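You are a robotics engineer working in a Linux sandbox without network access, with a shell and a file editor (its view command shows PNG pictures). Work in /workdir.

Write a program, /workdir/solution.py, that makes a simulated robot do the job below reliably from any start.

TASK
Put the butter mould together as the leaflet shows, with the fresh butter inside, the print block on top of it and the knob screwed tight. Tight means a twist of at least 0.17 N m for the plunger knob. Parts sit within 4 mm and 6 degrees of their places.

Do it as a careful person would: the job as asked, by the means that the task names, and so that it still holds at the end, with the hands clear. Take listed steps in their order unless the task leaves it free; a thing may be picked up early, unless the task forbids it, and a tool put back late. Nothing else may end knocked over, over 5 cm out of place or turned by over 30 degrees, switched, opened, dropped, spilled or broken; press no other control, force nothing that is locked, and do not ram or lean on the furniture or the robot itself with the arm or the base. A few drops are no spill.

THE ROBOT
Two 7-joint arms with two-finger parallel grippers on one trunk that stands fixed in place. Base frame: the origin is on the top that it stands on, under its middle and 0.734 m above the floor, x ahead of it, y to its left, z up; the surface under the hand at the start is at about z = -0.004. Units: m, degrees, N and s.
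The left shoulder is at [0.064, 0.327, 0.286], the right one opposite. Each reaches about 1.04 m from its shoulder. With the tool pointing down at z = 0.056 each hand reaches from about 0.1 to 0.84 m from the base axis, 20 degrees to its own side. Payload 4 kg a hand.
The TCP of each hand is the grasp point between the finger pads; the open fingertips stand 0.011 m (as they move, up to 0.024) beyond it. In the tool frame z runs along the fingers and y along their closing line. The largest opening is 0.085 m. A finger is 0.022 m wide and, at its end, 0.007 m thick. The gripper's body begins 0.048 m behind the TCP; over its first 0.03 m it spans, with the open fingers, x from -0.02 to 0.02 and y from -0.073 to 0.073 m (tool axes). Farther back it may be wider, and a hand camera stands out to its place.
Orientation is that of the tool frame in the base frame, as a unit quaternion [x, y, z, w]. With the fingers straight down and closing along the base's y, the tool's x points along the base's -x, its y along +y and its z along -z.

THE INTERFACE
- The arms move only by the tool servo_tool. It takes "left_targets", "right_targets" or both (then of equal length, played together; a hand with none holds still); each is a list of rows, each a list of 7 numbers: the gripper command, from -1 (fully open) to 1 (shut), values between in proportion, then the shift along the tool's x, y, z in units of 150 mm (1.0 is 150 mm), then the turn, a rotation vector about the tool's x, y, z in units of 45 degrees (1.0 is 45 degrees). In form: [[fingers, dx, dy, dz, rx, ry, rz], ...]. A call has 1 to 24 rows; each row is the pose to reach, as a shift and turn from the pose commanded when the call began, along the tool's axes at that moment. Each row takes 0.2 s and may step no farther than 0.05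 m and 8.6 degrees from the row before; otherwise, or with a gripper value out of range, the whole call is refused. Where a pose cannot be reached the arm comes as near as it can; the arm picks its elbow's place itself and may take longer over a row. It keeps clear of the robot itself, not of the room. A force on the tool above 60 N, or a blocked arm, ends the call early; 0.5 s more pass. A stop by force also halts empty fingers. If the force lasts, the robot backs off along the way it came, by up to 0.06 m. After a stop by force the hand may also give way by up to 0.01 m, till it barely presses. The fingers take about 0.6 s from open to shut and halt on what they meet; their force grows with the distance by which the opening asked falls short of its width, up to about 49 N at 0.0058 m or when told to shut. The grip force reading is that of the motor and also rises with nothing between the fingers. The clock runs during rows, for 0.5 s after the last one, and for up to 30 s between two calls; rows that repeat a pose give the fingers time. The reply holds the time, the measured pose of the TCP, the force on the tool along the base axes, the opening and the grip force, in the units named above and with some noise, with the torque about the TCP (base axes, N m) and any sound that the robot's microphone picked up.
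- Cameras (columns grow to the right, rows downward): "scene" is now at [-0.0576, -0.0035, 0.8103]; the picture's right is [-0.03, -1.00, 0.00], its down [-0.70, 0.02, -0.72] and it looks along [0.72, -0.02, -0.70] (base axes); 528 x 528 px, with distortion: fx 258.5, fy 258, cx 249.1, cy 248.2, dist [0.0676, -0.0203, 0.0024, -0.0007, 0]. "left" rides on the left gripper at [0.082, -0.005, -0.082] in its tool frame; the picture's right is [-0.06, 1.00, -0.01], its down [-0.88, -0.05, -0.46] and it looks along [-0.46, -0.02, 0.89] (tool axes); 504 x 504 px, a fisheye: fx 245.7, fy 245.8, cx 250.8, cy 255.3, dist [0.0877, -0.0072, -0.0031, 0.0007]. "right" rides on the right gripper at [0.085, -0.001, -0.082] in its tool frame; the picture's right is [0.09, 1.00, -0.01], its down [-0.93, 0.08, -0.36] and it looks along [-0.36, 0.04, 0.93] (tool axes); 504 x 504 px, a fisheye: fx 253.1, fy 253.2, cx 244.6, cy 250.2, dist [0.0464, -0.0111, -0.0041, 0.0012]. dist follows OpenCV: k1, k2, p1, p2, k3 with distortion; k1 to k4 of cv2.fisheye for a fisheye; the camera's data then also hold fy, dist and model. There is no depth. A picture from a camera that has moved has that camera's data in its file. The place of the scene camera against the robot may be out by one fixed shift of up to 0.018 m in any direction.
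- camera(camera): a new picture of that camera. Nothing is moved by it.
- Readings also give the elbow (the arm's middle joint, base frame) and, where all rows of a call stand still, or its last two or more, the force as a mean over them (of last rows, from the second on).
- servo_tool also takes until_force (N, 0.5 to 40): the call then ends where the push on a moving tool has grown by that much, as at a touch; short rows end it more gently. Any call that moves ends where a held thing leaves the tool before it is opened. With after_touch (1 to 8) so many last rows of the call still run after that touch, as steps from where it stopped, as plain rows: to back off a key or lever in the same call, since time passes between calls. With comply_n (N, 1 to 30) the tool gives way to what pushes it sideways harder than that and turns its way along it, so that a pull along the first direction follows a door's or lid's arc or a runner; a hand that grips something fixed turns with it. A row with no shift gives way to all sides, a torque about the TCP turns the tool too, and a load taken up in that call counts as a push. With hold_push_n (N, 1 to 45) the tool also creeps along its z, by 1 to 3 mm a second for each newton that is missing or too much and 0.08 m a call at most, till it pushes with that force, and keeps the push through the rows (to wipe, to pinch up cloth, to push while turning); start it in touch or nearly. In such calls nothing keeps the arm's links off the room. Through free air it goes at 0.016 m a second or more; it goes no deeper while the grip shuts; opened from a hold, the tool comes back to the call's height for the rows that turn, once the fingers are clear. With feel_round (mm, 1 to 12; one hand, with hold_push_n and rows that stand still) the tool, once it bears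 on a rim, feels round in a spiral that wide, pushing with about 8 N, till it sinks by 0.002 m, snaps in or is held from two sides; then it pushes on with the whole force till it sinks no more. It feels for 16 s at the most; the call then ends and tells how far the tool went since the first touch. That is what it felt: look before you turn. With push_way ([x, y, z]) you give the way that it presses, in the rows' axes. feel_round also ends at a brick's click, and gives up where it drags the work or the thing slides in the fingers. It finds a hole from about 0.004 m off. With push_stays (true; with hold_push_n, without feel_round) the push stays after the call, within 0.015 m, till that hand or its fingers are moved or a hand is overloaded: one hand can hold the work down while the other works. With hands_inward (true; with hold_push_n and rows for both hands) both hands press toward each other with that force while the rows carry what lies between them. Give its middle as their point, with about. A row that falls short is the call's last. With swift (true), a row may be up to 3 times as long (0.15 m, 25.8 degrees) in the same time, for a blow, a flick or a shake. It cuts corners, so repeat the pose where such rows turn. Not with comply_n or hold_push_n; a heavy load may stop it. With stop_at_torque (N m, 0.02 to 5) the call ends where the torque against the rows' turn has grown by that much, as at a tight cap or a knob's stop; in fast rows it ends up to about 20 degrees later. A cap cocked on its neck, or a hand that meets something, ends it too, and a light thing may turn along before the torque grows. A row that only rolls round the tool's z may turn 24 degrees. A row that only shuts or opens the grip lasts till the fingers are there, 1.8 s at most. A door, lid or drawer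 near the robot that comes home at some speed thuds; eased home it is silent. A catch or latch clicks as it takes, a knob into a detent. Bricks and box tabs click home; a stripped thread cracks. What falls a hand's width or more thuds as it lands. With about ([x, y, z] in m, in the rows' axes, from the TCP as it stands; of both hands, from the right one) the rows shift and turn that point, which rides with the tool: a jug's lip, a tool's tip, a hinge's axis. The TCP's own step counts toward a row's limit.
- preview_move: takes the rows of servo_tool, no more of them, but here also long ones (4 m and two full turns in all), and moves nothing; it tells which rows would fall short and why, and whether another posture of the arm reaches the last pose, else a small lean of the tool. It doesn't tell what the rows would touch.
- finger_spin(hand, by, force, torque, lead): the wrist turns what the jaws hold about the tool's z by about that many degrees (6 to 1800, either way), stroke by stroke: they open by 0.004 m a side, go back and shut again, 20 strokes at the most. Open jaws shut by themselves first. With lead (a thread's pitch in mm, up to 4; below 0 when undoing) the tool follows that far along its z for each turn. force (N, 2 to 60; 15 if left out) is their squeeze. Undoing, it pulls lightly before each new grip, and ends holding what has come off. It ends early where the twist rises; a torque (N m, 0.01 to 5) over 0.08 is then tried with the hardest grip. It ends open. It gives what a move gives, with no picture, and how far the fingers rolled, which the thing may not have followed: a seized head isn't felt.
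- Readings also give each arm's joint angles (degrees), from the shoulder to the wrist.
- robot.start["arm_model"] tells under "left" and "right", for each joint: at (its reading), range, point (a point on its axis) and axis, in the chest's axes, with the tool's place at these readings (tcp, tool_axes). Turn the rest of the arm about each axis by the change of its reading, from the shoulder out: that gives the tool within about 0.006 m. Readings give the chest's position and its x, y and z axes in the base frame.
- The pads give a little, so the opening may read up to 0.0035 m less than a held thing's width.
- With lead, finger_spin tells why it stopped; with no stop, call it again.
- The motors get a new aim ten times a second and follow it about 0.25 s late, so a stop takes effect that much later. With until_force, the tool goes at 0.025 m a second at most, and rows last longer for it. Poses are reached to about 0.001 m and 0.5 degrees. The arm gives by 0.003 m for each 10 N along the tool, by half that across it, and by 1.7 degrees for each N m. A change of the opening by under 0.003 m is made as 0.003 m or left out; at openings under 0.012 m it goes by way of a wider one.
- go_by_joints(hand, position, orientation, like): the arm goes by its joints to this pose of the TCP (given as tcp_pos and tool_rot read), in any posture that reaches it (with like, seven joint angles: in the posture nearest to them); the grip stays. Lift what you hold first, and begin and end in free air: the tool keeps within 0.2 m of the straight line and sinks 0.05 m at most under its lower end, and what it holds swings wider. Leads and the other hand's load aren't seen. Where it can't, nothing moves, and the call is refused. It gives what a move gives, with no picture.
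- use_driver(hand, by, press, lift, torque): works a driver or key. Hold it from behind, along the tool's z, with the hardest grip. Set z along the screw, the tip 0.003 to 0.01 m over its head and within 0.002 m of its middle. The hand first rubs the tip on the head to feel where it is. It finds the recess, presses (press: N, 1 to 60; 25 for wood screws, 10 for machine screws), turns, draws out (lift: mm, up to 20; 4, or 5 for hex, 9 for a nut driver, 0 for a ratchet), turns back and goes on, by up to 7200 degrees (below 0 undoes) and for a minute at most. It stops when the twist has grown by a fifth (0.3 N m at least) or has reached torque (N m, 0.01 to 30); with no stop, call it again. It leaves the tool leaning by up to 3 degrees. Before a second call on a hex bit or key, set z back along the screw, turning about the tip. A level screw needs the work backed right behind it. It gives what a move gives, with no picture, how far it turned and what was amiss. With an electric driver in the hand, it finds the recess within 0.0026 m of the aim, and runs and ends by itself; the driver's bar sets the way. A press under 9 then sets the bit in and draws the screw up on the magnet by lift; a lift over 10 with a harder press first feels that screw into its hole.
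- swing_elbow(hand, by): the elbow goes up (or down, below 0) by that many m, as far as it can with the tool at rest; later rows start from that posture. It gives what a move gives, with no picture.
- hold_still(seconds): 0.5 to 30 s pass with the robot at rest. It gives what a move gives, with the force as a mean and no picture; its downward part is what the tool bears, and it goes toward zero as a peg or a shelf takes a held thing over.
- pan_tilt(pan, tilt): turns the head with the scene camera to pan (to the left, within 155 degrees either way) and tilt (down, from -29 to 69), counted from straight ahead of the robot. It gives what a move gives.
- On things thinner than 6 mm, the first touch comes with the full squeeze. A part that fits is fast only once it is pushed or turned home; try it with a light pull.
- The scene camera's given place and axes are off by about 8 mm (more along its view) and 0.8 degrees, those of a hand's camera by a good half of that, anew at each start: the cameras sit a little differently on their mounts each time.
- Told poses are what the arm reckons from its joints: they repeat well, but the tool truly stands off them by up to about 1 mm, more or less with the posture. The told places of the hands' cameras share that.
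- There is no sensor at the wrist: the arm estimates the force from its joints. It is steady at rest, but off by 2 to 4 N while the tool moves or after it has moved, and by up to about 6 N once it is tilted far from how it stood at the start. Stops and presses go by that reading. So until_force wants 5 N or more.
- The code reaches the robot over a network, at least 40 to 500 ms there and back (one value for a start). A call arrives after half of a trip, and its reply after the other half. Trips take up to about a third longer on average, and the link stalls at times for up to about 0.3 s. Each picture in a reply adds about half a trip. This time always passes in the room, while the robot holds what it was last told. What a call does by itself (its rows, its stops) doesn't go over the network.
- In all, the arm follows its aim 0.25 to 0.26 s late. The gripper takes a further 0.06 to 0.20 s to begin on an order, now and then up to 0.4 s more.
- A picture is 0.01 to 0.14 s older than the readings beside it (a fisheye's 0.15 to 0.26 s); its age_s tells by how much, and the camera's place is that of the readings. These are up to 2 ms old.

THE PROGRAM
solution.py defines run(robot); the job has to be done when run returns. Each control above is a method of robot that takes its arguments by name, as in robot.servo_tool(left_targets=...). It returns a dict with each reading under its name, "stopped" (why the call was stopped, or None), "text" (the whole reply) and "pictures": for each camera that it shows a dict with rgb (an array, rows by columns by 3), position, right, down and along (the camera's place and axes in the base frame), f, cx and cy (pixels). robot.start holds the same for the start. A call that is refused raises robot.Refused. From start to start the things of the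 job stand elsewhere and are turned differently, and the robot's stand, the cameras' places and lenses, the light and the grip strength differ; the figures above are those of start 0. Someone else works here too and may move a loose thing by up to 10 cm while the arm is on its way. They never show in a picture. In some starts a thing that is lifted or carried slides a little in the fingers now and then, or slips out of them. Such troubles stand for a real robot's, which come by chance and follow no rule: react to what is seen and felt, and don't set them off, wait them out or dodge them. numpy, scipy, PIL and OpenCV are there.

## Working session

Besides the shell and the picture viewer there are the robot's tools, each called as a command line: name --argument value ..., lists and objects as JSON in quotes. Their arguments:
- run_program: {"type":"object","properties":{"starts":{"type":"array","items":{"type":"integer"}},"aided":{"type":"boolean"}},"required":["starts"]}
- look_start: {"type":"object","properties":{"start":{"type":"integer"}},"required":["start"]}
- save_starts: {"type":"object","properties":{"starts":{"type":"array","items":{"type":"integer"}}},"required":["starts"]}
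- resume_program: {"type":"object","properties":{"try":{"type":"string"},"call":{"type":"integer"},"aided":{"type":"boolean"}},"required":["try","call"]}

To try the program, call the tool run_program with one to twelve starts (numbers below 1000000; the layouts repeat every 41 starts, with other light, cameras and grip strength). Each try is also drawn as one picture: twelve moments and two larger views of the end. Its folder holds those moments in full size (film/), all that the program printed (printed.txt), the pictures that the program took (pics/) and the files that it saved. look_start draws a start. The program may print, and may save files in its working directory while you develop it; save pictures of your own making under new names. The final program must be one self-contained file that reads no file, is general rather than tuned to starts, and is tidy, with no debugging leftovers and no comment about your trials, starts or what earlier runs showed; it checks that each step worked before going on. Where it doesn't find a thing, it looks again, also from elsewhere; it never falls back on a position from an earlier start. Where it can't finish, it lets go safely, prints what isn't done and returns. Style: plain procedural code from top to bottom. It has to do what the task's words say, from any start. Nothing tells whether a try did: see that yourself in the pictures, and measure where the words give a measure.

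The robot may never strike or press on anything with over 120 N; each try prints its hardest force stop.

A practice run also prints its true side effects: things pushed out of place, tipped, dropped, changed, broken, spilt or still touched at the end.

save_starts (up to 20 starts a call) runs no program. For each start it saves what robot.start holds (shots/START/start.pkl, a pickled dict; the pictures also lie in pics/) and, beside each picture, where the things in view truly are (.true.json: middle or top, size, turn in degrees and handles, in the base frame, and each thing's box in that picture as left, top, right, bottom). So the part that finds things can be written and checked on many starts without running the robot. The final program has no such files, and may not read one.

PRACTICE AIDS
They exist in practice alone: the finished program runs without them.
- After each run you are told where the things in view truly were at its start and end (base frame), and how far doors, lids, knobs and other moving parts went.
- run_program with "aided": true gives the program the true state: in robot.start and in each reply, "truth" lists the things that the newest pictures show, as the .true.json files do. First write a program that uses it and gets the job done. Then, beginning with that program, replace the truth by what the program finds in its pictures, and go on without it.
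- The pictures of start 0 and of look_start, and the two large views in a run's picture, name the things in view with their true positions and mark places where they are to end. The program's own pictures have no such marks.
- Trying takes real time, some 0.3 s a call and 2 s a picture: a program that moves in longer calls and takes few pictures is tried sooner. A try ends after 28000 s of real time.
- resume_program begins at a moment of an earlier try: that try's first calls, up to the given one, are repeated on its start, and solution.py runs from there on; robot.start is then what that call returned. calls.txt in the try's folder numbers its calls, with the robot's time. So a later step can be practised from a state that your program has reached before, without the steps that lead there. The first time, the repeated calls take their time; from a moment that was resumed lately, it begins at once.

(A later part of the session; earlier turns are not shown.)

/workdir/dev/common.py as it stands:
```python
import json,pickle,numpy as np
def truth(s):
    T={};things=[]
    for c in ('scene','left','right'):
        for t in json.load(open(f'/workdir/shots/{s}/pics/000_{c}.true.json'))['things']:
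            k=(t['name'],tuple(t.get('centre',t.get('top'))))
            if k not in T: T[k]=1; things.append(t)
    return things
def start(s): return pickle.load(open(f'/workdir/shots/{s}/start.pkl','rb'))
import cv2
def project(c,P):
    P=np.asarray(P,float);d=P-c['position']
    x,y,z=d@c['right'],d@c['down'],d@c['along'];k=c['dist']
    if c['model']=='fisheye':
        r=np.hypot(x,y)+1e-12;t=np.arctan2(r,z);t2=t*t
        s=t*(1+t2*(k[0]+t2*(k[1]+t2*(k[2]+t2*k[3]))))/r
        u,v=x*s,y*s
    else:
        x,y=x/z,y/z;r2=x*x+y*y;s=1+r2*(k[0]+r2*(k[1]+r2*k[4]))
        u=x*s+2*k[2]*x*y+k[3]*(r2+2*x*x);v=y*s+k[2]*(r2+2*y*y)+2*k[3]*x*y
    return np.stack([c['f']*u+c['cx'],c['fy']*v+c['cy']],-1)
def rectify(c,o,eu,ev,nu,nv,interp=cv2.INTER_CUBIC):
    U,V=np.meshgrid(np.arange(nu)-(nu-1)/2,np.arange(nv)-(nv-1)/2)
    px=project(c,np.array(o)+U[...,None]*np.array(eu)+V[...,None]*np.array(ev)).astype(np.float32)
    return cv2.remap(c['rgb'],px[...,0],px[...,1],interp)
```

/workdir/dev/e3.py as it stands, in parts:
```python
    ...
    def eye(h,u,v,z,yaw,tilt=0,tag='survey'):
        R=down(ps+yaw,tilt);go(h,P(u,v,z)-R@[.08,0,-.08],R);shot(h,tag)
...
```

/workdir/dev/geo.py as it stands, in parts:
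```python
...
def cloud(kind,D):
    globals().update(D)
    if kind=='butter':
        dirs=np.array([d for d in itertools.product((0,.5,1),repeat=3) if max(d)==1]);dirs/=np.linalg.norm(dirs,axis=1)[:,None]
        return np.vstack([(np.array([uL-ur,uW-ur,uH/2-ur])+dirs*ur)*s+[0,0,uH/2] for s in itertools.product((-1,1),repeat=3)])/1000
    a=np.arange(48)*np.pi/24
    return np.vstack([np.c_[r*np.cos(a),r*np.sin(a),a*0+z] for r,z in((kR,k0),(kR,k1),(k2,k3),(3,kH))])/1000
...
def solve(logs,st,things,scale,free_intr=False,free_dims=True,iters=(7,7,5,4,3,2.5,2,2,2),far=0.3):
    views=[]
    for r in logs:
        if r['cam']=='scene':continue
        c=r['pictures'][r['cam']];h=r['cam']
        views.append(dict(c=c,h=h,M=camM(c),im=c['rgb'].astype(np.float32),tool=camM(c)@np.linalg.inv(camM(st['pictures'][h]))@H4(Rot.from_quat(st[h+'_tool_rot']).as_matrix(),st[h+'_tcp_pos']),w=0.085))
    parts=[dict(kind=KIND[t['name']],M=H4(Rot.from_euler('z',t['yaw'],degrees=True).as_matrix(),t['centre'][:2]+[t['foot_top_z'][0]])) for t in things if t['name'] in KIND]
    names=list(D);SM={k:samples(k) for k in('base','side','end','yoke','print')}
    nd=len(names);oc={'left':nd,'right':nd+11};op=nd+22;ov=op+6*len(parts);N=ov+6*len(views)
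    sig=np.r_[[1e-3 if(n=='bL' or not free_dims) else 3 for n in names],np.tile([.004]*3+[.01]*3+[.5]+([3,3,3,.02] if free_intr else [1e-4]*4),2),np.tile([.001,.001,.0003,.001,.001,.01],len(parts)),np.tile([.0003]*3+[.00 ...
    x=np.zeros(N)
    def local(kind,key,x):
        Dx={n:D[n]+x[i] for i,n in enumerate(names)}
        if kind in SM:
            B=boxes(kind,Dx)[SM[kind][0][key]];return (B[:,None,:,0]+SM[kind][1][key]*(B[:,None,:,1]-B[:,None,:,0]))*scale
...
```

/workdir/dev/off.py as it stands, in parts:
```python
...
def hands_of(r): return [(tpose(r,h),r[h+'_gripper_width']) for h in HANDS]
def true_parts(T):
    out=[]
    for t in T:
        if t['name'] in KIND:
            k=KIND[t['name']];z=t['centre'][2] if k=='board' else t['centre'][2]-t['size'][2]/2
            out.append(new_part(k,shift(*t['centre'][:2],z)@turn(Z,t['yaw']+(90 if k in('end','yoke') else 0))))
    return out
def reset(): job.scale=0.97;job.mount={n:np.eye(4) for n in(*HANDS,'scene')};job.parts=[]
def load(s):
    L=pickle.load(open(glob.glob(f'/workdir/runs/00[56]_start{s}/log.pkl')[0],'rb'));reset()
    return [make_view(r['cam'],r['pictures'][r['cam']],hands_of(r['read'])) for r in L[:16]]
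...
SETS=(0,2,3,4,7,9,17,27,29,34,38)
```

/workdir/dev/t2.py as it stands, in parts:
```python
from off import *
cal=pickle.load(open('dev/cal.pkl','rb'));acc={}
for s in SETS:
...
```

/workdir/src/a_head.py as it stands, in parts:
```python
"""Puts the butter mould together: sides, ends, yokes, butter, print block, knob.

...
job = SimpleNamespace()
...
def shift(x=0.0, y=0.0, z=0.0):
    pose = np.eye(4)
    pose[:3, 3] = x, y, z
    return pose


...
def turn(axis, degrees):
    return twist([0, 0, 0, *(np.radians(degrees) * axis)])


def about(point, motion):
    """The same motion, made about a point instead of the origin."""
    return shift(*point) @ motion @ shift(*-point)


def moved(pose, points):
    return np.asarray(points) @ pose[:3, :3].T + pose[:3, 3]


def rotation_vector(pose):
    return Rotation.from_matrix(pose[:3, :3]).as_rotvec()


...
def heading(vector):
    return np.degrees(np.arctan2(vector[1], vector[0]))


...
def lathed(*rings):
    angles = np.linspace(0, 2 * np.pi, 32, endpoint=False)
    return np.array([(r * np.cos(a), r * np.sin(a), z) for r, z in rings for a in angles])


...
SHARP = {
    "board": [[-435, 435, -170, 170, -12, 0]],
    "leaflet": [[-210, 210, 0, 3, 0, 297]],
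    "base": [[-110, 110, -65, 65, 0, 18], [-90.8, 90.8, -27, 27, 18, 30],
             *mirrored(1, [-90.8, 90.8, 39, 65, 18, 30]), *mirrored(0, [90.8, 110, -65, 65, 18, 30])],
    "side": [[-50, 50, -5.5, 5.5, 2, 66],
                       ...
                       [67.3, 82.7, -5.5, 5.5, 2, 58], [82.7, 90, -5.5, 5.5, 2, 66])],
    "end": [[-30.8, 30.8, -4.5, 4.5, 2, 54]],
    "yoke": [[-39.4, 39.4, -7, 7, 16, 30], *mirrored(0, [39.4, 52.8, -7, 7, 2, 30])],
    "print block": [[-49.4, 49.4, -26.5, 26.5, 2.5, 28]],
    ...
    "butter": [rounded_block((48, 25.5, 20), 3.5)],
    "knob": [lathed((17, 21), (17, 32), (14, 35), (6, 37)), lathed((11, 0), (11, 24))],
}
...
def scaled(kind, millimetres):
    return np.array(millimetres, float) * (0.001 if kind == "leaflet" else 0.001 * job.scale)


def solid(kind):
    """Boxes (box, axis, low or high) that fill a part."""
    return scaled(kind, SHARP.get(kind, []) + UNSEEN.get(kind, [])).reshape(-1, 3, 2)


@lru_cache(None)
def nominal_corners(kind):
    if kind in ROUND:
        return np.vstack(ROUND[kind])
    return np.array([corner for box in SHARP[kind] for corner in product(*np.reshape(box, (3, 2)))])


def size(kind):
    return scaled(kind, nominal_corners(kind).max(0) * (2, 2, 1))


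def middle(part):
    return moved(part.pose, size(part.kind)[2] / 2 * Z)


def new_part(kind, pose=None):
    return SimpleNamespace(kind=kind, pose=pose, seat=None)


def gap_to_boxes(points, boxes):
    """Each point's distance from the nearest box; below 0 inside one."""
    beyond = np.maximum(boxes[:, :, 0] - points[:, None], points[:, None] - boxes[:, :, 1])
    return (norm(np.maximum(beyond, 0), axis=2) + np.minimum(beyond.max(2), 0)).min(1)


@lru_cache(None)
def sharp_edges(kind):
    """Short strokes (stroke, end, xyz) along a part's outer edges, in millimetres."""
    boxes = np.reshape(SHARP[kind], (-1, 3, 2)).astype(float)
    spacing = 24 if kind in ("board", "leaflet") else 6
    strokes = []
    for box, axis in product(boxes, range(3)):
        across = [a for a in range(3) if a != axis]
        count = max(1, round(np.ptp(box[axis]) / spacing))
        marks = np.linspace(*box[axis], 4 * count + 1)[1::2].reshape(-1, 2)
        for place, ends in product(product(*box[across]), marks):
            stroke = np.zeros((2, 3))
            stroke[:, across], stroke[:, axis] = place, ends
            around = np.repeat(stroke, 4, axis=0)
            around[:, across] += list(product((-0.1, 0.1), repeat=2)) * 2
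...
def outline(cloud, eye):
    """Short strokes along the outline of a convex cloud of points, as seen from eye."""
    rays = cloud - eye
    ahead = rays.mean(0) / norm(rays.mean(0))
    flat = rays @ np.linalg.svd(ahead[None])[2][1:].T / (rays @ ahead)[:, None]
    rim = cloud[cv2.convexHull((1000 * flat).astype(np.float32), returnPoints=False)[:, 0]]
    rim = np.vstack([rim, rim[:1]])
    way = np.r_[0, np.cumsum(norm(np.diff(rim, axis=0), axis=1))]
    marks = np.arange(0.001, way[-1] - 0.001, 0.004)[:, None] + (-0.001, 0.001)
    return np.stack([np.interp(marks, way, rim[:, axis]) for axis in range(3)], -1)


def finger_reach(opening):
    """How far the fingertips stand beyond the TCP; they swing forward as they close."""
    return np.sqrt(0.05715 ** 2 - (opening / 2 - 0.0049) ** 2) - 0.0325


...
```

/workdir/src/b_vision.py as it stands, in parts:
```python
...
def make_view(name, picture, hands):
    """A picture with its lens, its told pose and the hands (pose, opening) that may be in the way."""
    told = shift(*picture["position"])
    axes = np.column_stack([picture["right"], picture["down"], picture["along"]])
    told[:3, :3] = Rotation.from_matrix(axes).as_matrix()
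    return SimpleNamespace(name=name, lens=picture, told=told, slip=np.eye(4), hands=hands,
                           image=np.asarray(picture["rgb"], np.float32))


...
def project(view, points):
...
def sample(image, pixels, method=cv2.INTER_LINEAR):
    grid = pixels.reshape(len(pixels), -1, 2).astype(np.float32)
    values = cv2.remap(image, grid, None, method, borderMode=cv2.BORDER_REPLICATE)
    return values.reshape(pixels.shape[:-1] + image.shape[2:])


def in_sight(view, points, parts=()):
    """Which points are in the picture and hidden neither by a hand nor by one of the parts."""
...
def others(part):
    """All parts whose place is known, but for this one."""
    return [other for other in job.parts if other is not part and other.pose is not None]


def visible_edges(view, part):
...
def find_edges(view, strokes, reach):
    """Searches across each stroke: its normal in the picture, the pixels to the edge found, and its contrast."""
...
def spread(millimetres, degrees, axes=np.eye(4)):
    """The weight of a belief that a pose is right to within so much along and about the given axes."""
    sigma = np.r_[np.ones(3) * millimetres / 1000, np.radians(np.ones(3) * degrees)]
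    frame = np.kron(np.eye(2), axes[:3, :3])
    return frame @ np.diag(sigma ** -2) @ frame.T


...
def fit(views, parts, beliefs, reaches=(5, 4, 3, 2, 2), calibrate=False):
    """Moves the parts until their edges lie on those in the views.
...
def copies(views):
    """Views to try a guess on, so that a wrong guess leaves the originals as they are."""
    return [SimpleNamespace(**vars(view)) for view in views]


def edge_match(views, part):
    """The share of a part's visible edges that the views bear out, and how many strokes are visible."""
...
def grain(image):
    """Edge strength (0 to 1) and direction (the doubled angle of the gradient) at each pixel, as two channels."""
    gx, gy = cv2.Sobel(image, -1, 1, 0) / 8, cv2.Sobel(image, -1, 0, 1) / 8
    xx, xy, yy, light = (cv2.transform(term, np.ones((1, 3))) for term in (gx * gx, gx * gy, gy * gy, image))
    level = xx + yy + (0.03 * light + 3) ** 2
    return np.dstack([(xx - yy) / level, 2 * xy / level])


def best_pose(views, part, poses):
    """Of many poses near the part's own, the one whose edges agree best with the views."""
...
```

```bash
cd /workdir; python3 - <<'E'
s=open('src/a_head.py').read()
s=s.replace('"end": [[-30.8, 30.8, -4.5, 4.5, 2, 54]]','"end": [[-31, 31, -4.5, 4.5, 2.4, 54]]').replace('[-39.4, 39.4, -7, 7, 16, 30]','[-39.4, 39.4, -7, 7, 15, 30]')
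s=s.replace('lathed((17, 21), (17, 32), (14, 35), (6, 37))','lathed((17, 20.3), (17, 31.8), (14, 34.7), (6, 36.8))').replace('21.2','20.5')
open('src/a_head.py','w').write(s)
s=open('src/b_vision.py').read()
s=s.replace("slip=np.eye(4), hands=hands,\n","slip=np.eye(4), hands=hands, black=None,\n")
s=s.replace("""    grid = pixels.reshape(len(pixels), -1, 2).astype(np.float32)
""","""    if not len(pixels):
        return np.zeros(pixels.shape[:-1] + image.shape[2:])
    grid = pixels.reshape(len(pixels), -1, 2).astype(np.float32)
""")
open('src/b_vision.py','w').write(s)
E
cat > src/c_find.py <<'E'
# ---------------------------------------------------------------- finding things

# Ranges of brightness, redness and yellowness against the black board, as logarithms.
PALE_WOOD = (0.35, 1.5), (-0.02, 0.28), (0.14, 0.6)
TINTS = {
    "board": ((-0.6, 0.2), (-0.25, 0.12), (-0.3, 0.12)),
    "base": ((0.15, 1.0), (0.12, 0.6), (0.18, 0.9)),
    "side": PALE_WOOD, "end": PALE_WOOD, "print block": PALE_WOOD,
    "yoke": ((-0.7, 0.55), (0.28, 0.9), (0.05, 0.75)),
    "butter": ((0.5, 1.5), (-0.05, 0.16), (0.22, 0.8)),
    "knob": ((-0.3, 1.3), (-1.3, -0.25), (0.05, 0.6)),
}
FLIPS = [np.eye(4), turn(Z, 180), turn(X, 180), turn(Y, 180)]
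RESTS = [np.eye(4), turn(X, 90), turn(Y, 90)]


def level_grid(centre, half, cell):
    """Points (row, column, xyz) on the x-y plane of the pose centre."""
    x, y = np.meshgrid(*(np.arange(-round(h / cell), round(h / cell) + 1) * cell for h in half))
    return moved(centre, np.dstack([x, y, 0 * x]))


def black_level(view):
    """The board's colour in this view; before the board is found, that of the dark grey pixels."""
    if view.black is not None:
        return view.black
    if job.board.pose is not None:
        points = level_grid(job.board.pose, (0.38, 0.14), 0.02).reshape(-1, 3)
        points = points[in_sight(view, points, others(None))]
        if len(points) > 20:
            view.black = np.median(sample(view.image, project(view, points)), axis=0)
            return view.black
    pixels = view.image[::4, ::4].reshape(-1, 3)
    dark = (pixels.max(1) < 120) & (pixels.min(1) > 35) & (np.ptp(pixels, axis=1) < 22)
    return np.percentile(np.vstack([pixels[dark], (70, 70, 70)]), 60, axis=0)


def likeness(view, kind, pixels):
    """From 0 to 1: how well the colour at these pixels suits that kind of part."""
    red, green, blue = np.moveaxis(np.log((sample(view.image, pixels) + 10) / (black_level(view) + 10)), -1, 0)
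    result = 1.0
    for value, (low, high), slack in zip((green, red - green, green - blue), TINTS[kind], (0.2, 0.08, 0.08)):
        result = result * np.clip(1 + np.minimum(value - low, high - value) / slack, 0, 1)
    return result


def match(views, part):
    """From 0 to 1: how well edges and colour say that the part is at its pose. None if it is out of sight."""
    edges, count = edge_match(views, part)
    if count < 12:
        return None
    boxes = solid(part.kind)
    shares = np.array(list(product((0.15, 0.5, 0.85), repeat=3)))
    inner = (boxes[:, None, :, 0] + shares * np.ptp(boxes, axis=2)[:, None]).reshape(-1, 3)
    colours = np.concatenate([likeness(view, part.kind, project(view, inner[in_sight(view, inner, others(part))]))
                              for view in views])
    return edges * colours.sum() / (len(colours) + 1)


def plan_view(views, kind, centre, half, cell):
    """What the views show on a level plane, averaged: edges (two channels) and likeness to that kind."""
    points = level_grid(centre, half, cell)
    coarse = cv2.resize(points, None, fx=0.25, fy=0.25)
    total, count = 0.0, 0.2
    for view in views:
        seen = in_sight(view, coarse.reshape(-1, 3)).reshape(coarse.shape[:2]).astype(np.float32)
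        seen = cv2.resize(seen, points.shape[1::-1]) > 0.99
        pixels = project(view, points)
        total = total + np.dstack([grain(sample(view.image, pixels)), likeness(view, kind, pixels)]) * seen[..., None]
        count = count + seen[..., None]
    return (total / count).astype(np.float32)


def find_rectangles(views, kind, sides, centre, half, cell, most):
    """The likeliest poses of a rectangle of that kind's colour on the plane of centre, best first."""
    plan = plan_view(views, kind, centre, half, cell)
    length, width = np.asarray(sides) / cell
    long_run, short_run = (int(side * 0.45) * 2 + 1 for side in (length, width))
    found = []
    for yaw in np.arange(0, 180, np.clip(130 / max(length, width), 1.5, 6)):
        c, s = np.cos(np.radians(yaw)), np.sin(np.radians(yaw))
        spin, old_middle = np.array([[c, s], [-s, c]]), (np.array(plan.shape[1::-1]) - 1) / 2
        new_middle = np.ceil(np.abs(spin) @ old_middle).astype(int) + 4
        turned = cv2.warpAffine(plan, np.c_[spin, new_middle - spin @ old_middle], tuple(2 * new_middle + 1))
        across = cv2.GaussianBlur(turned[..., 0] * float(c * c - s * s) + turned[..., 1] * float(2 * c * s), (3, 3), 0.6)
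        flanks, tips = cv2.blur(-across, (long_run, 1)), cv2.blur(across, (1, short_run))
        edges = np.array([np.roll(flanks, way * round(width / 2), 0) for way in (-1, 1)]
                         + [np.roll(tips, way * round(length / 2), 1) for way in (-1, 1)])
        score = cv2.blur(turned[..., 2], (long_run, short_run)) ** 2 * (edges.mean(0) + edges.min(0) + 0.1)
        for _ in range(most):
            _, top, _, spot = cv2.minMaxLoc(score)
            found.append((top, centre @ turn(Z, yaw) @ shift(*(spot - new_middle) * cell)))
            cv2.circle(score, spot, round(0.025 / cell), -1, -1)
    poses = []
    for top, pose in sorted(found, key=lambda entry: -entry[0]):
        if top > 0.03 and all(norm(pose[:3, 3] - kept[:3, 3]) > 0.015 for kept in poses):
            poses.append(pose)
    return poses[:most]


def flipped(part, flip):
    return part.pose @ about(size(part.kind)[2] / 2 * Z, flip)


def try_pose(views, kind, pose, belief):
    """Fits a guess; gives how well it matches then, and the fitted part."""
    views, guess = copies(views), new_part(kind, pose)
    fit(views, [guess], [belief], (6, 4, 3, 2))
    return match(views, guess) or 0.0, guess


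def overlaps(guess):
    """Whether a guess stands where another part is known to be."""
    centres = moved(guess.pose, solid(guess.kind).mean(2))
    return any((gap_to_boxes(moved(inv(part.pose), centres), solid(part.kind)) < 0).mean() > 0.3
               for part in others(None))


def face_grooves(views, side):
    """Turns a side's pose end for end if the views show its grooves on the other face."""
    def evidence(pose):
        guess, total = new_part("side", pose), 0.0
        for view in views:
            strokes = visible_edges(view, guess)
            local = moved(inv(pose), strokes.mean(1)) / scaled("side", 1)
            upright = np.abs((strokes[:, 1] - strokes[:, 0]) @ pose[:3, 2]) > 1e-4
            strokes = strokes[(np.abs(np.abs(local[:, 0]) - 55) < 5.1) & (upright | (np.abs(local[:, 1]) < 5))]
            if len(strokes):
                total += np.clip(find_edges(view, strokes, 1.5)[2] - 0.04, 0, 0.25).sum()
        return total

    poses, side.pose = [side.pose, flipped(side, FLIPS[1])], None
    side.pose = max(poses, key=evidence)


def candidates(views, kind, centre, half, rest):
    """Guesses (match, part) for a part that rests that way up on the plane of centre."""
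    extent = np.abs(rest[:3, :3]) @ size(kind)
    lying = rest is not RESTS[0]
    ways = FLIPS[:1]
    if lying and kind in ("side", "yoke", "print block"):
        ways = FLIPS[:2]
    elif lying and kind == "knob":
        ways = [turn(Z, yaw) for yaw in range(0, 360, 45)]
    guesses = []
    for top in find_rectangles(views, kind, extent[:2], centre @ shift(z=extent[2] - 0.001), half, 0.002, 4):
        near = sorted(views, key=lambda view: norm(view.told[:2, 3] - top[:2, 3]))[:8]
        for way in ways:
            pose = top @ shift(z=0.001 - extent[2] / 2) @ way @ rest @ shift(z=-size(kind)[2] / 2)
            guesses.append(try_pose(near, kind, pose, spread(4, 4)))
    return [(score, guess) for score, guess in guesses if not overlaps(guess)]


def find_board(views):
    """Places the board roughly, its x toward the left hand and its y toward the robot."""
    poses = find_rectangles(views, "board", size("board")[:2], shift(0.45, 0, 0.007), (0.65, 0.7), 0.008, 1)
    job.board.pose = poses[0] if poses else None


def find_leaflet(views):
    """Places the leaflet, which leans back from the board's near edge."""
    def standing(along, away, yaw):
        return (job.board.pose @ shift(along, size("board")[1] / 2 + away, -0.012) @ turn(Z, yaw) @ turn(X, -28))

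    job.leaflet.pose = standing(0, 0.05, 0)
    ranges = np.arange(-0.14, 0.141, 0.007), np.arange(0.015, 0.11, 0.005), np.arange(-16, 17, 2)
    job.leaflet.pose = best_pose(views, job.leaflet, [standing(*place) for place in product(*ranges)])
    fit(copies(views), [job.leaflet], [spread((5, 5, 1), 1)])


E
cat > dev/t3.py <<'E'
from off import *
for s in range(40):
    d=start(s);reset();job.board=new_part('board');t0=time.time()
    V=[make_view(n,p,hands_of(d)) for n,p in d['pictures'].items()]
    find_board(V)
    b=[p for p in true_parts(truth(s)) if p.kind=='base'][0];E=inv(b.pose@shift(0,-.058))@job.board.pose
    print(s,E[:2,3]*1000,'%.1f'%heading(E[:,0]),'t%.1f'%(time.time()-t0),end=' | ' if s%4<3 else '\n')
E
python3 dev/t3.py
cat > dev/t4.py <<'E'
from off import *
cal=pickle.load(open('dev/cal.pkl','rb'))
for s in SETS:
    V=load(s);job.scale,job.mount,sl,P=cal[s]
    for v,x in zip(V,sl):v.slip=x
    job.board=[p for p in P if p.kind=='board'][0];job.board.pose[2,3]+=.0015;job.leaflet=new_part('leaflet');job.parts=[job.board,job.leaflet,P[0]]
    S=[V[i] for i in(0,1,6,7,8,9,14,15)]
    t0=time.time();find_leaflet([V[i] for i in(0,1,6,8,9,14)]);lf=[t for t in truth(s) if 'leaflet' in t['name']][0]
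    E=inv(shift(*lf['centre'][:2],lf['foot_top_z'][0])@turn(Z,lf['yaw']))@job.leaflet.pose
    print(s,'leaflet',E[:3,3]*1000,np.degrees(rotation_vector(E)),'%.2f'%edge_match(S,job.leaflet)[0],'t%.1f'%(time.time()-t0));t0=time.time();o='   '
    for k in('side','end','yoke','butter','print block','knob'):
        C=candidates(S,k,job.board.pose,(.5,.27),RESTS[0]);o+=k[:4]+':'
        for sc,g in C:
            d=min(norm(middle(g)-middle(p)) for p in P if p.kind==k);o+=' %.2f%s'%(sc,'*' if d<.002 else '?' if d<.02 else '')
            if k=='side' and d<.002:
                face_grooves(S,g);o+='+' if g.pose[:3,0]@job.board.pose[:3,0]>0 else '-'
        o+=' | '
    print(o,'t%.1f'%(time.time()-t0))
E
python3 dev/t4.py
```

```text
0 [-1.88 -9.9 ] 0.5 t0.2 | 1 [10.25  7.61] -2.0 t0.2 | 2 [13.99 -6.72] 1.0 t0.2 | 3 [ 5.39 -3.96] -0.0 t0.2
4 [-0.25 -4.12] -0.5 t0.2 | 5 [ 3.82 -7.1 ] 1.5 t0.2 | 6 [7.58 4.47] 1.0 t0.2 | 7 [ 10.64 -23.58] -0.5 t0.2
8 [  3.71 -11.02] 0.5 t0.2 | 9 [-3.31 -4.41] -0.0 t0.2 | 10 [0.48 2.27] -1.0 t0.2 | 11 [1.81 1.84] -1.0 t0.2
12 [-9.67 -3.87] -1.0 t0.2 | 13 [33.78  7.96] 0.5 t0.2 | 14 [0.39 2.63] 0.5 t0.2 | 15 [-3.94  7.12] 0.0 t0.2
16 [-1.36 -3.96] 0.0 t0.2 | 17 [ 8.07 -9.53] 0.5 t0.2 | 18 [20.45 -6.85] 1.0 t0.2 | 19 [-3.96 -7.16] 0.0 t0.2
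20 [-4.54  4.71] 1.0 t0.2 | 21 [-2.85  2.78] -0.5 t0.2 | 22 [ 3.31 -4.3 ] -0.0 t0.2 | 23 [ 1.05 -7.53] 1.5 t0.2
24 [-0.84 -1.19] -2.5 t0.2 | 25 [17.   -8.51] -1.0 t0.2 | 26 [0.48 1.39] -1.0 t0.2 | 27 [-2.87  9.48] 1.0 t0.2
28 [-1.52  1.89] -2.0 t0.2 | 29 [  3.73 -23.59] -0.0 t0.2 | 30 [-13.74  -7.63] -1.0 t0.2 | 31 [-1.03  7.14] 0.5 t0.2
32 [1.87 3.94] 1.0 t0.2 | 33 [18.   -5.11] -1.5 t0.2 | 34 [  1.01 -11.5 ] 0.5 t0.2 | 35 [ 4.38 -1.46] -0.5 t0.2
36 [1.03 2.26] 0.0 t0.2 | 37 [-7.21 -4.61] -1.0 t0.2 | 38 [ 1.81 -6.56] -0.5 t0.2 | 39 [ -1.15 -10.99] -0.0 t0.2
0 leaflet [  0.37 -96.88   3.8 ] [-29.17  -0.14   0.41] 0.86 t1.5
   side: 0.00*+ 0.00*+ 0.00 0.00 | end: 0.00* 0.00* 0.00 0.00 | yoke: 0.00* 0.00* | butt: 0.00* 0.00 0.00 0.00? | prin: 0.00* 0.00 | knob: 0.00* 0.00 |  t4.0
2 leaflet [ -0.95 -95.35   3.76] [-29.48  -0.04  -0.44] 0.80 t1.3
   side: 0.00*+ 0.00? 0.00 0.00 | end: 0.00* 0.00* 0.00 | yoke: 0.00* 0.00* 0.00 | butt: 0.00* 0.00 0.00 0.00 | prin: 0.00* 0.00 0.00 0.00 | knob: 0.00* |  t3.9
3 leaflet [  0.04 -97.03   4.16] [-28.29   0.06   0.47] 0.80 t1.2
   side: 0.21*+ 0.22*+ 0.07 0.13 | end: 0.01* 0.01* 0.00 0.00 | yoke: 0.00* | butt: 0.00* 0.00 0.00? 0.00 | prin: 0.06* 0.04 0.02 0.03 | knob: 0.00* |  t3.8
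4 leaflet [ -0.01 -95.91   4.11] [-29.47   0.03   0.56] 0.84 t1.5
   side: 0.32*+ 0.31*+ 0.18 0.18 | end: 0.07* 0.07* 0.03 0.03 | yoke: 0.00* 0.00* | butt: 0.00* 0.00 0.00? 0.00 | prin: 0.14* 0.08 0.08 | knob: 0.00 0.00* |  t4.2
7 leaflet [ -1.29 -95.64   4.67] [-29.24   0.22  -0.24] 0.86 t1.4
   side: 0.56*+ 0.47*+ 0.28 0.29 | end: 0.00* 0.00* | yoke: 0.00* 0.00* | butt: 0.00* 0.00 0.00? 0.00? | prin: 0.00* 0.00 0.00 0.00 | knob: 0.00* |  t4.0
9 leaflet [ -0.32 -96.05   3.35] [-28.82   0.2   -0.21] 0.82 t1.4
   side: 0.29*+ 0.28*+ 0.17 0.16 | end: 0.01* 0.01* 0.00 | yoke: 0.00* 0.00* | butt: 0.00* 0.00 0.00? 0.00 | prin: 0.03* 0.02 0.02 0.02? | knob: 0.00* 0.00 |  t4.1
17 leaflet [ -0.98 -95.92   3.32] [-28.26   0.07  -0.02] 0.76 t1.1
   side: 0.06*+ 0.06*+ 0.03 0.03 | end: 0.00* 0.00* | yoke: 0.00* 0.00* | butt: 0.00* 0.00 0.00? 0.00? | prin: 0.00* 0.00 | knob: |  t3.9
27 leaflet [  0.31 -96.36   3.74] [-28.57  -0.19   0.05] 0.80 t1.3
   side: 0.20*+ 0.19*+ 0.13? 0.14 | end: 0.00* 0.00* 0.00 0.00 | yoke: 0.00* 0.00? | butt: 0.00* 0.00 0.00? 0.00 | prin: 0.00* 0.00 0.00 | knob: 0.00* |  t4.1
29 leaflet [ -0.42 -96.27   3.21] [-29.48   0.08  -0.23] 0.81 t1.2
   side: 0.19*+ 0.15? 0.11 0.13 | end: 0.06* 0.06* | yoke: 0.00* 0.00* 0.00 | butt: 0.00* 0.00 0.00? 0.00 | prin: 0.05* 0.03 | knob: 0.00* |  t4.4
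34 leaflet [  0.84 -95.81   4.52] [-29.06  -0.14   0.03] 0.81 t1.3
   side: 0.07*+ 0.07*+ 0.05 0.05 | end: 0.00* 0.00* | yoke: 0.00* 0.00* | butt: 0.00* 0.00 0.00? 0.00 | prin: 0.01* 0.01 | knob: 0.00* |  t4.6
38 leaflet [  1.54 -96.28   4.59] [-29.42  -0.27  -0.04] 0.83 t1.4
   side: 0.11*+ 0.10? 0.06? 0.06 | end: 0.03* 0.03* | yoke: 0.00* 0.00 | butt: 0.00* 0.00? 0.00? 0.00 | prin: 0.05* 0.03 | knob: 0.00* |  t4.4
```

```bash
cd /workdir; cat > dev/t.py <<'E'
from off import *
cal=pickle.load(open('dev/cal.pkl','rb'))
s=0
V=load(s);job.scale,job.mount,sl,P=cal[s]
job.board=[p for p in P if p.kind=='board'][0];job.parts=[job.board,P[0]]
for p in P[1:4]:
    print(p.kind,edge_match(V,p),match(V,p),black_level(V[1]))
    px=project(V[1],middle(p)[None]);print(sample(V[1].image,px),likeness(V[1],p.kind,px))
    print(solid(p.kind)[0]*1000, np.ptp(solid(p.kind),axis=2)[0]*1000)
    sc,g=try_pose(V[:3],p.kind,p.pose,spread(4,4));print(sc)
print(solid('leaflet'))
E
python3 dev/t.py
```

```text
side (np.float64(0.7464253377369532), 1088) 0.4035540342432742 [67.44 79.   81.  ]
[[238.16 244.25 178.34]] [1.]
[[-49.72  49.72]
 [ -5.47   5.47]
 [  1.99  65.63]] [99.44 10.94 63.64]
0.0
end (np.float64(0.818484353522752), 663) 0.3910710681477331 [67.44 79.   81.  ]
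[[150.5 139.5  91.5]] [1.]
[[-30.83  30.83]
 [ -4.47   4.47]
 [  2.39  53.7 ]] [61.65  8.95 51.31]
0.0
yoke (np.float64(0.7393610842988266), 898) 0.005957345325832223 [67.44 79.   81.  ]
[[105.77  74.05  51.69]] [1.]
[[-39.18  39.18]
 [ -6.96   6.96]
 [ 14.92  29.83]] [78.36 13.92 14.92]
0.0
[[[-0.21  0.21]
  [ 0.    0.  ]
  [ 0.    0.3 ]]

 [[-0.21  0.21]
  [ 0.    0.06]
  [ 0.    0.29]]]
```

```bash
cd /workdir; python3 - <<'E'
s=open('src/c_find.py').read()
s=s.replace("inner = (boxes[:, None, :, 0] + shares * np.ptp(boxes, axis=2)[:, None]).reshape(-1, 3)","inner = moved(part.pose, boxes[:, None, :, 0] + shares * np.ptp(boxes, axis=2)[:, None]).reshape(-1, 3)")
s=s.replace("return (job.board.pose @ shift(along, size(\"board\")[1] / 2 + away, -0.012) @ turn(Z, yaw) @ turn(X, -28))","return job.board.pose @ shift(along, size(\"board\")[1] / 2 + away, -0.008) @ turn(Z, yaw) @ turn(X, -29)")
open('src/c_find.py','w').write(s)
E
python3 dev/t4.py | grep -v leaflet
```

```text
   side: 0.82*+ 0.79*+ 0.40 0.32 | end: 0.78* 0.77* 0.26 0.09 | yoke: 0.82* 0.85* | butt: 0.91* 0.58 0.38 0.53? | prin: 0.52* 0.51 | knob: 0.94* 0.06 |  t4.3
   side: 0.58*+ 0.57? 0.26 0.32 | end: 0.79* 0.77* 0.33 | yoke: 0.87* 0.74* 0.33 | butt: 0.77* 0.70 0.43 0.43 | prin: 0.71* 0.42 0.48 0.46 | knob: 0.87* |  t4.1
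   side: 0.52*+ 0.69*+ 0.28 0.35 | end: 0.83* 0.76* 0.26 0.21 | yoke: 0.95* | butt: 0.87* 0.57 0.66? 0.12 | prin: 0.71* 0.53 0.26 0.38 | knob: 0.91* |  t3.9
   side: 0.69*+ 0.74*+ 0.40 0.33 | end: 0.73* 0.84* 0.34 0.30 | yoke: 0.79* 0.84* | butt: 0.88* 0.47 0.33? 0.44 | prin: 0.86* 0.56 0.51 | knob: 0.24 0.89* |  t3.8
   side: 0.69*+ 0.67*+ 0.37 0.35 | end: 0.81* 0.74* | yoke: 0.89* 0.88* | butt: 0.91* 0.72 0.60? 0.60? | prin: 0.63* 0.58 0.39 0.31 | knob: 0.81* |  t3.6
   side: 0.68*+ 0.70*+ 0.37 0.31 | end: 0.68* 0.58* 0.43 | yoke: 0.78* 0.83* | butt: 0.80* 0.66 0.31? 0.32 | prin: 0.67* 0.53 0.40 0.51? | knob: 0.89* 0.04 |  t3.8
   side: 0.53*+ 0.63*+ 0.24 0.16 | end: 0.84* 0.72* | yoke: 0.86* 0.87* | butt: 0.98* 0.49 0.64? 0.49? | prin: 0.76* 0.56 | knob: |  t3.5
   side: 0.67*+ 0.70*+ 0.36? 0.41 | end: 0.81* 0.65* 0.32 0.11 | yoke: 0.81* 0.52? | butt: 0.74* 0.59 0.40? 0.28 | prin: 0.67* 0.49 0.47 | knob: 0.79* |  t3.7
   side: 0.71*+ 0.65? 0.34 0.45 | end: 0.75* 0.69* | yoke: 0.73* 0.91* 0.31 | butt: 0.96* 0.69 0.27? 0.36 | prin: 0.68* 0.54 | knob: 0.54* |  t3.4
   side: 0.49*+ 0.58*+ 0.30 0.34 | end: 0.65* 0.70* | yoke: 0.87* 0.76* | butt: 0.85* 0.64 0.34? 0.20 | prin: 0.73* 0.44 | knob: 0.65* |  t3.5
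   side: 0.70*+ 0.66? 0.34? 0.29 | end: 0.70* 0.81* | yoke: 0.91* 0.31 | butt: 0.93* 0.50? 0.41? 0.34 | prin: 0.78* 0.56 | knob: 0.91* |  t3.4
```

```bash
cd /workdir; python3 - <<'E'
s=open('src/a_head.py').read()
a=s.index('@lru_cache(None)\ndef sharp_edges');b=s.index('def finger_reach')
s=s[:a]+'''@lru_cache(None)
def sharp_edges(kind):
    """Short strokes along a part's outer edges, in millimetres.

    A stroke is four points: its two ends, and a point just beside it on each face that meets there.
    """
    boxes = np.reshape(SHARP[kind], (-1, 3, 2)).astype(float)
    spacing = 24 if kind in ("board", "leaflet") else 6
    strokes = []
    for box, axis in product(boxes, range(3)):
        across = [a for a in range(3) if a != axis]
        count = max(1, round(np.ptp(box[axis]) / spacing))
        marks = np.linspace(*box[axis], 4 * count + 1)[1::2].reshape(-1, 2)
        for place, ends in product(product(*box[across]), marks):
            stroke = np.zeros((4, 3))
            stroke[:, across], stroke[:, axis] = place, (*ends, ends.mean(), ends.mean())
            stroke[[2, 3], across] += 0.02 * np.sign(box[across].mean(1) - place)
            around = np.repeat(stroke[:2], 4, axis=0)
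            around[:, across] += list(product((-0.1, 0.1), repeat=2)) * 2
            if (gap_to_boxes(around, boxes) < 0).sum() == 2:
                strokes.append(stroke)
    return np.array(strokes)


def outline(cloud, eye):
    """Strokes along the outline of a convex cloud of points, as seen from eye."""
    rays = cloud - eye
    ahead = rays.mean(0) / norm(rays.mean(0))
    flat = rays @ np.linalg.svd(ahead[None])[2][1:].T / (rays @ ahead)[:, None]
    rim = cloud[cv2.convexHull((1000 * flat).astype(np.float32), returnPoints=False)[:, 0]]
    rim = np.vstack([rim, rim[:1]])
    way = np.r_[0, np.cumsum(norm(np.diff(rim, axis=0), axis=1))]
    marks = np.arange(0.001, way[-1] - 0.001, 0.004)[:, None] + (-0.001, 0.001, 0, 0)
    strokes = np.stack([np.interp(marks, way, rim[:, axis]) for axis in range(3)], -1)
    strokes[:, 2:] += 0.001 * (cloud.mean(0) - strokes[:, 2:]) + strokes[:, :2].mean(1)[:, None] - strokes[:, 2:]
    return strokes


'''+s[b:]
s=s.replace('''    marks = np.arange(0.001, way[-1] - 0.001, 0.004)[:, None] + (-0.001, 0.001, 0, 0)
    strokes = np.stack([np.interp(marks, way, rim[:, axis]) for axis in range(3)], -1)
    strokes[:, 2:] += 0.001 * (cloud.mean(0) - strokes[:, 2:]) + strokes[:, :2].mean(1)[:, None] - strokes[:, 2:]
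    return strokes
''','''    marks = np.arange(0.001, way[-1] - 0.001, 0.004)[:, None] + (-0.001, 0.001)
    ends = np.stack([np.interp(marks, way, rim[:, axis]) for axis in range(3)], -1)
    beside = 0.999 * ends.mean(1, keepdims=True) + 0.001 * cloud.mean(0)
    return np.hstack([ends, beside, beside])
''')
open('src/a_head.py','w').write(s)
E
cat > dev/t5.py <<'E'
from off import *
cal=pickle.load(open('dev/cal.pkl','rb'));COL={}
for s in SETS:
    V=load(s);job.scale,job.mount,sl,job.parts=cal[s]
    for v,x in zip(V,sl):v.slip=x
    job.board=[p for p in job.parts if p.kind=='board'][0]
    for v in V:
        ref=black_level(v)
        for p in job.parts:
            boxes=solid(p.kind);sh=np.random.rand(60,3)*.7+.15
            if p.kind=='board':
                q=moved(p.pose,boxes[1:,None,:,0]+sh*np.ptp(boxes[1:],axis=2)[:,None]).reshape(-1,3);q=q[in_sight(v,q,others(p))]
                COL.setdefault('rack',[]).extend((sample(v.image,project(v,q))+10)/(ref+10));boxes=boxes[:1]
            q=moved(p.pose,boxes[:,None,:,0]+sh*np.ptp(boxes,axis=2)[:,None]).reshape(-1,3)[:60 if p.kind=='print block' else None];q=q[in_sight(v,q,others(p))]
            COL.setdefault(p.kind,[]).extend((sample(v.image,project(v,q))+10)/(ref+10))
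for k,c in COL.items():
    c=np.log(c);F=np.c_[c[:,1],c[:,0]-c[:,1],c[:,1]-c[:,2]];print('%-12s'%k,*[np.percentile(F[:,i],[2,10,50,90,98]) for i in range(3)])
E
python3 dev/t5.py
```

```text
base         [-0.49  0.39  0.54  0.68  0.76] [0.2  0.23 0.3  0.37 0.44] [0.26 0.31 0.41 0.59 0.69]
side         [0.06 0.23 0.53 0.96 1.08] [0.06 0.09 0.2  0.26 0.29] [0.19 0.23 0.34 0.51 0.59]
end          [0.14 0.3  0.62 0.93 1.03] [0.08 0.11 0.19 0.28 0.32] [0.22 0.27 0.36 0.47 0.53]
yoke         [-0.86 -0.52 -0.02  0.35  0.55] [0.25 0.35 0.44 0.53 0.58] [0.16 0.23 0.37 0.53 0.68]
butter       [0.63 0.82 0.98 1.1  1.14] [0.01 0.03 0.07 0.12 0.18] [0.24 0.33 0.46 0.61 0.76]
print block  [0.6  0.79 0.92 1.06 1.12] [0.05 0.06 0.09 0.14 0.2 ] [0.19 0.21 0.26 0.35 0.58]
knob         [0.14 0.44 0.73 0.9  0.97] [-0.71 -0.63 -0.54 -0.44 -0.32] [0.17 0.2  0.28 0.37 0.43]
rack         [-0.81 -0.51 -0.09  0.26  0.5 ] [0.11 0.24 0.32 0.39 0.43] [0.11 0.28 0.41 0.69 0.79]
board        [-0.53 -0.31 -0.04  0.37  1.06] [-0.03 -0.02  0.01  0.06  0.28] [-0.04 -0.02  0.01  0.09  0.35]
```

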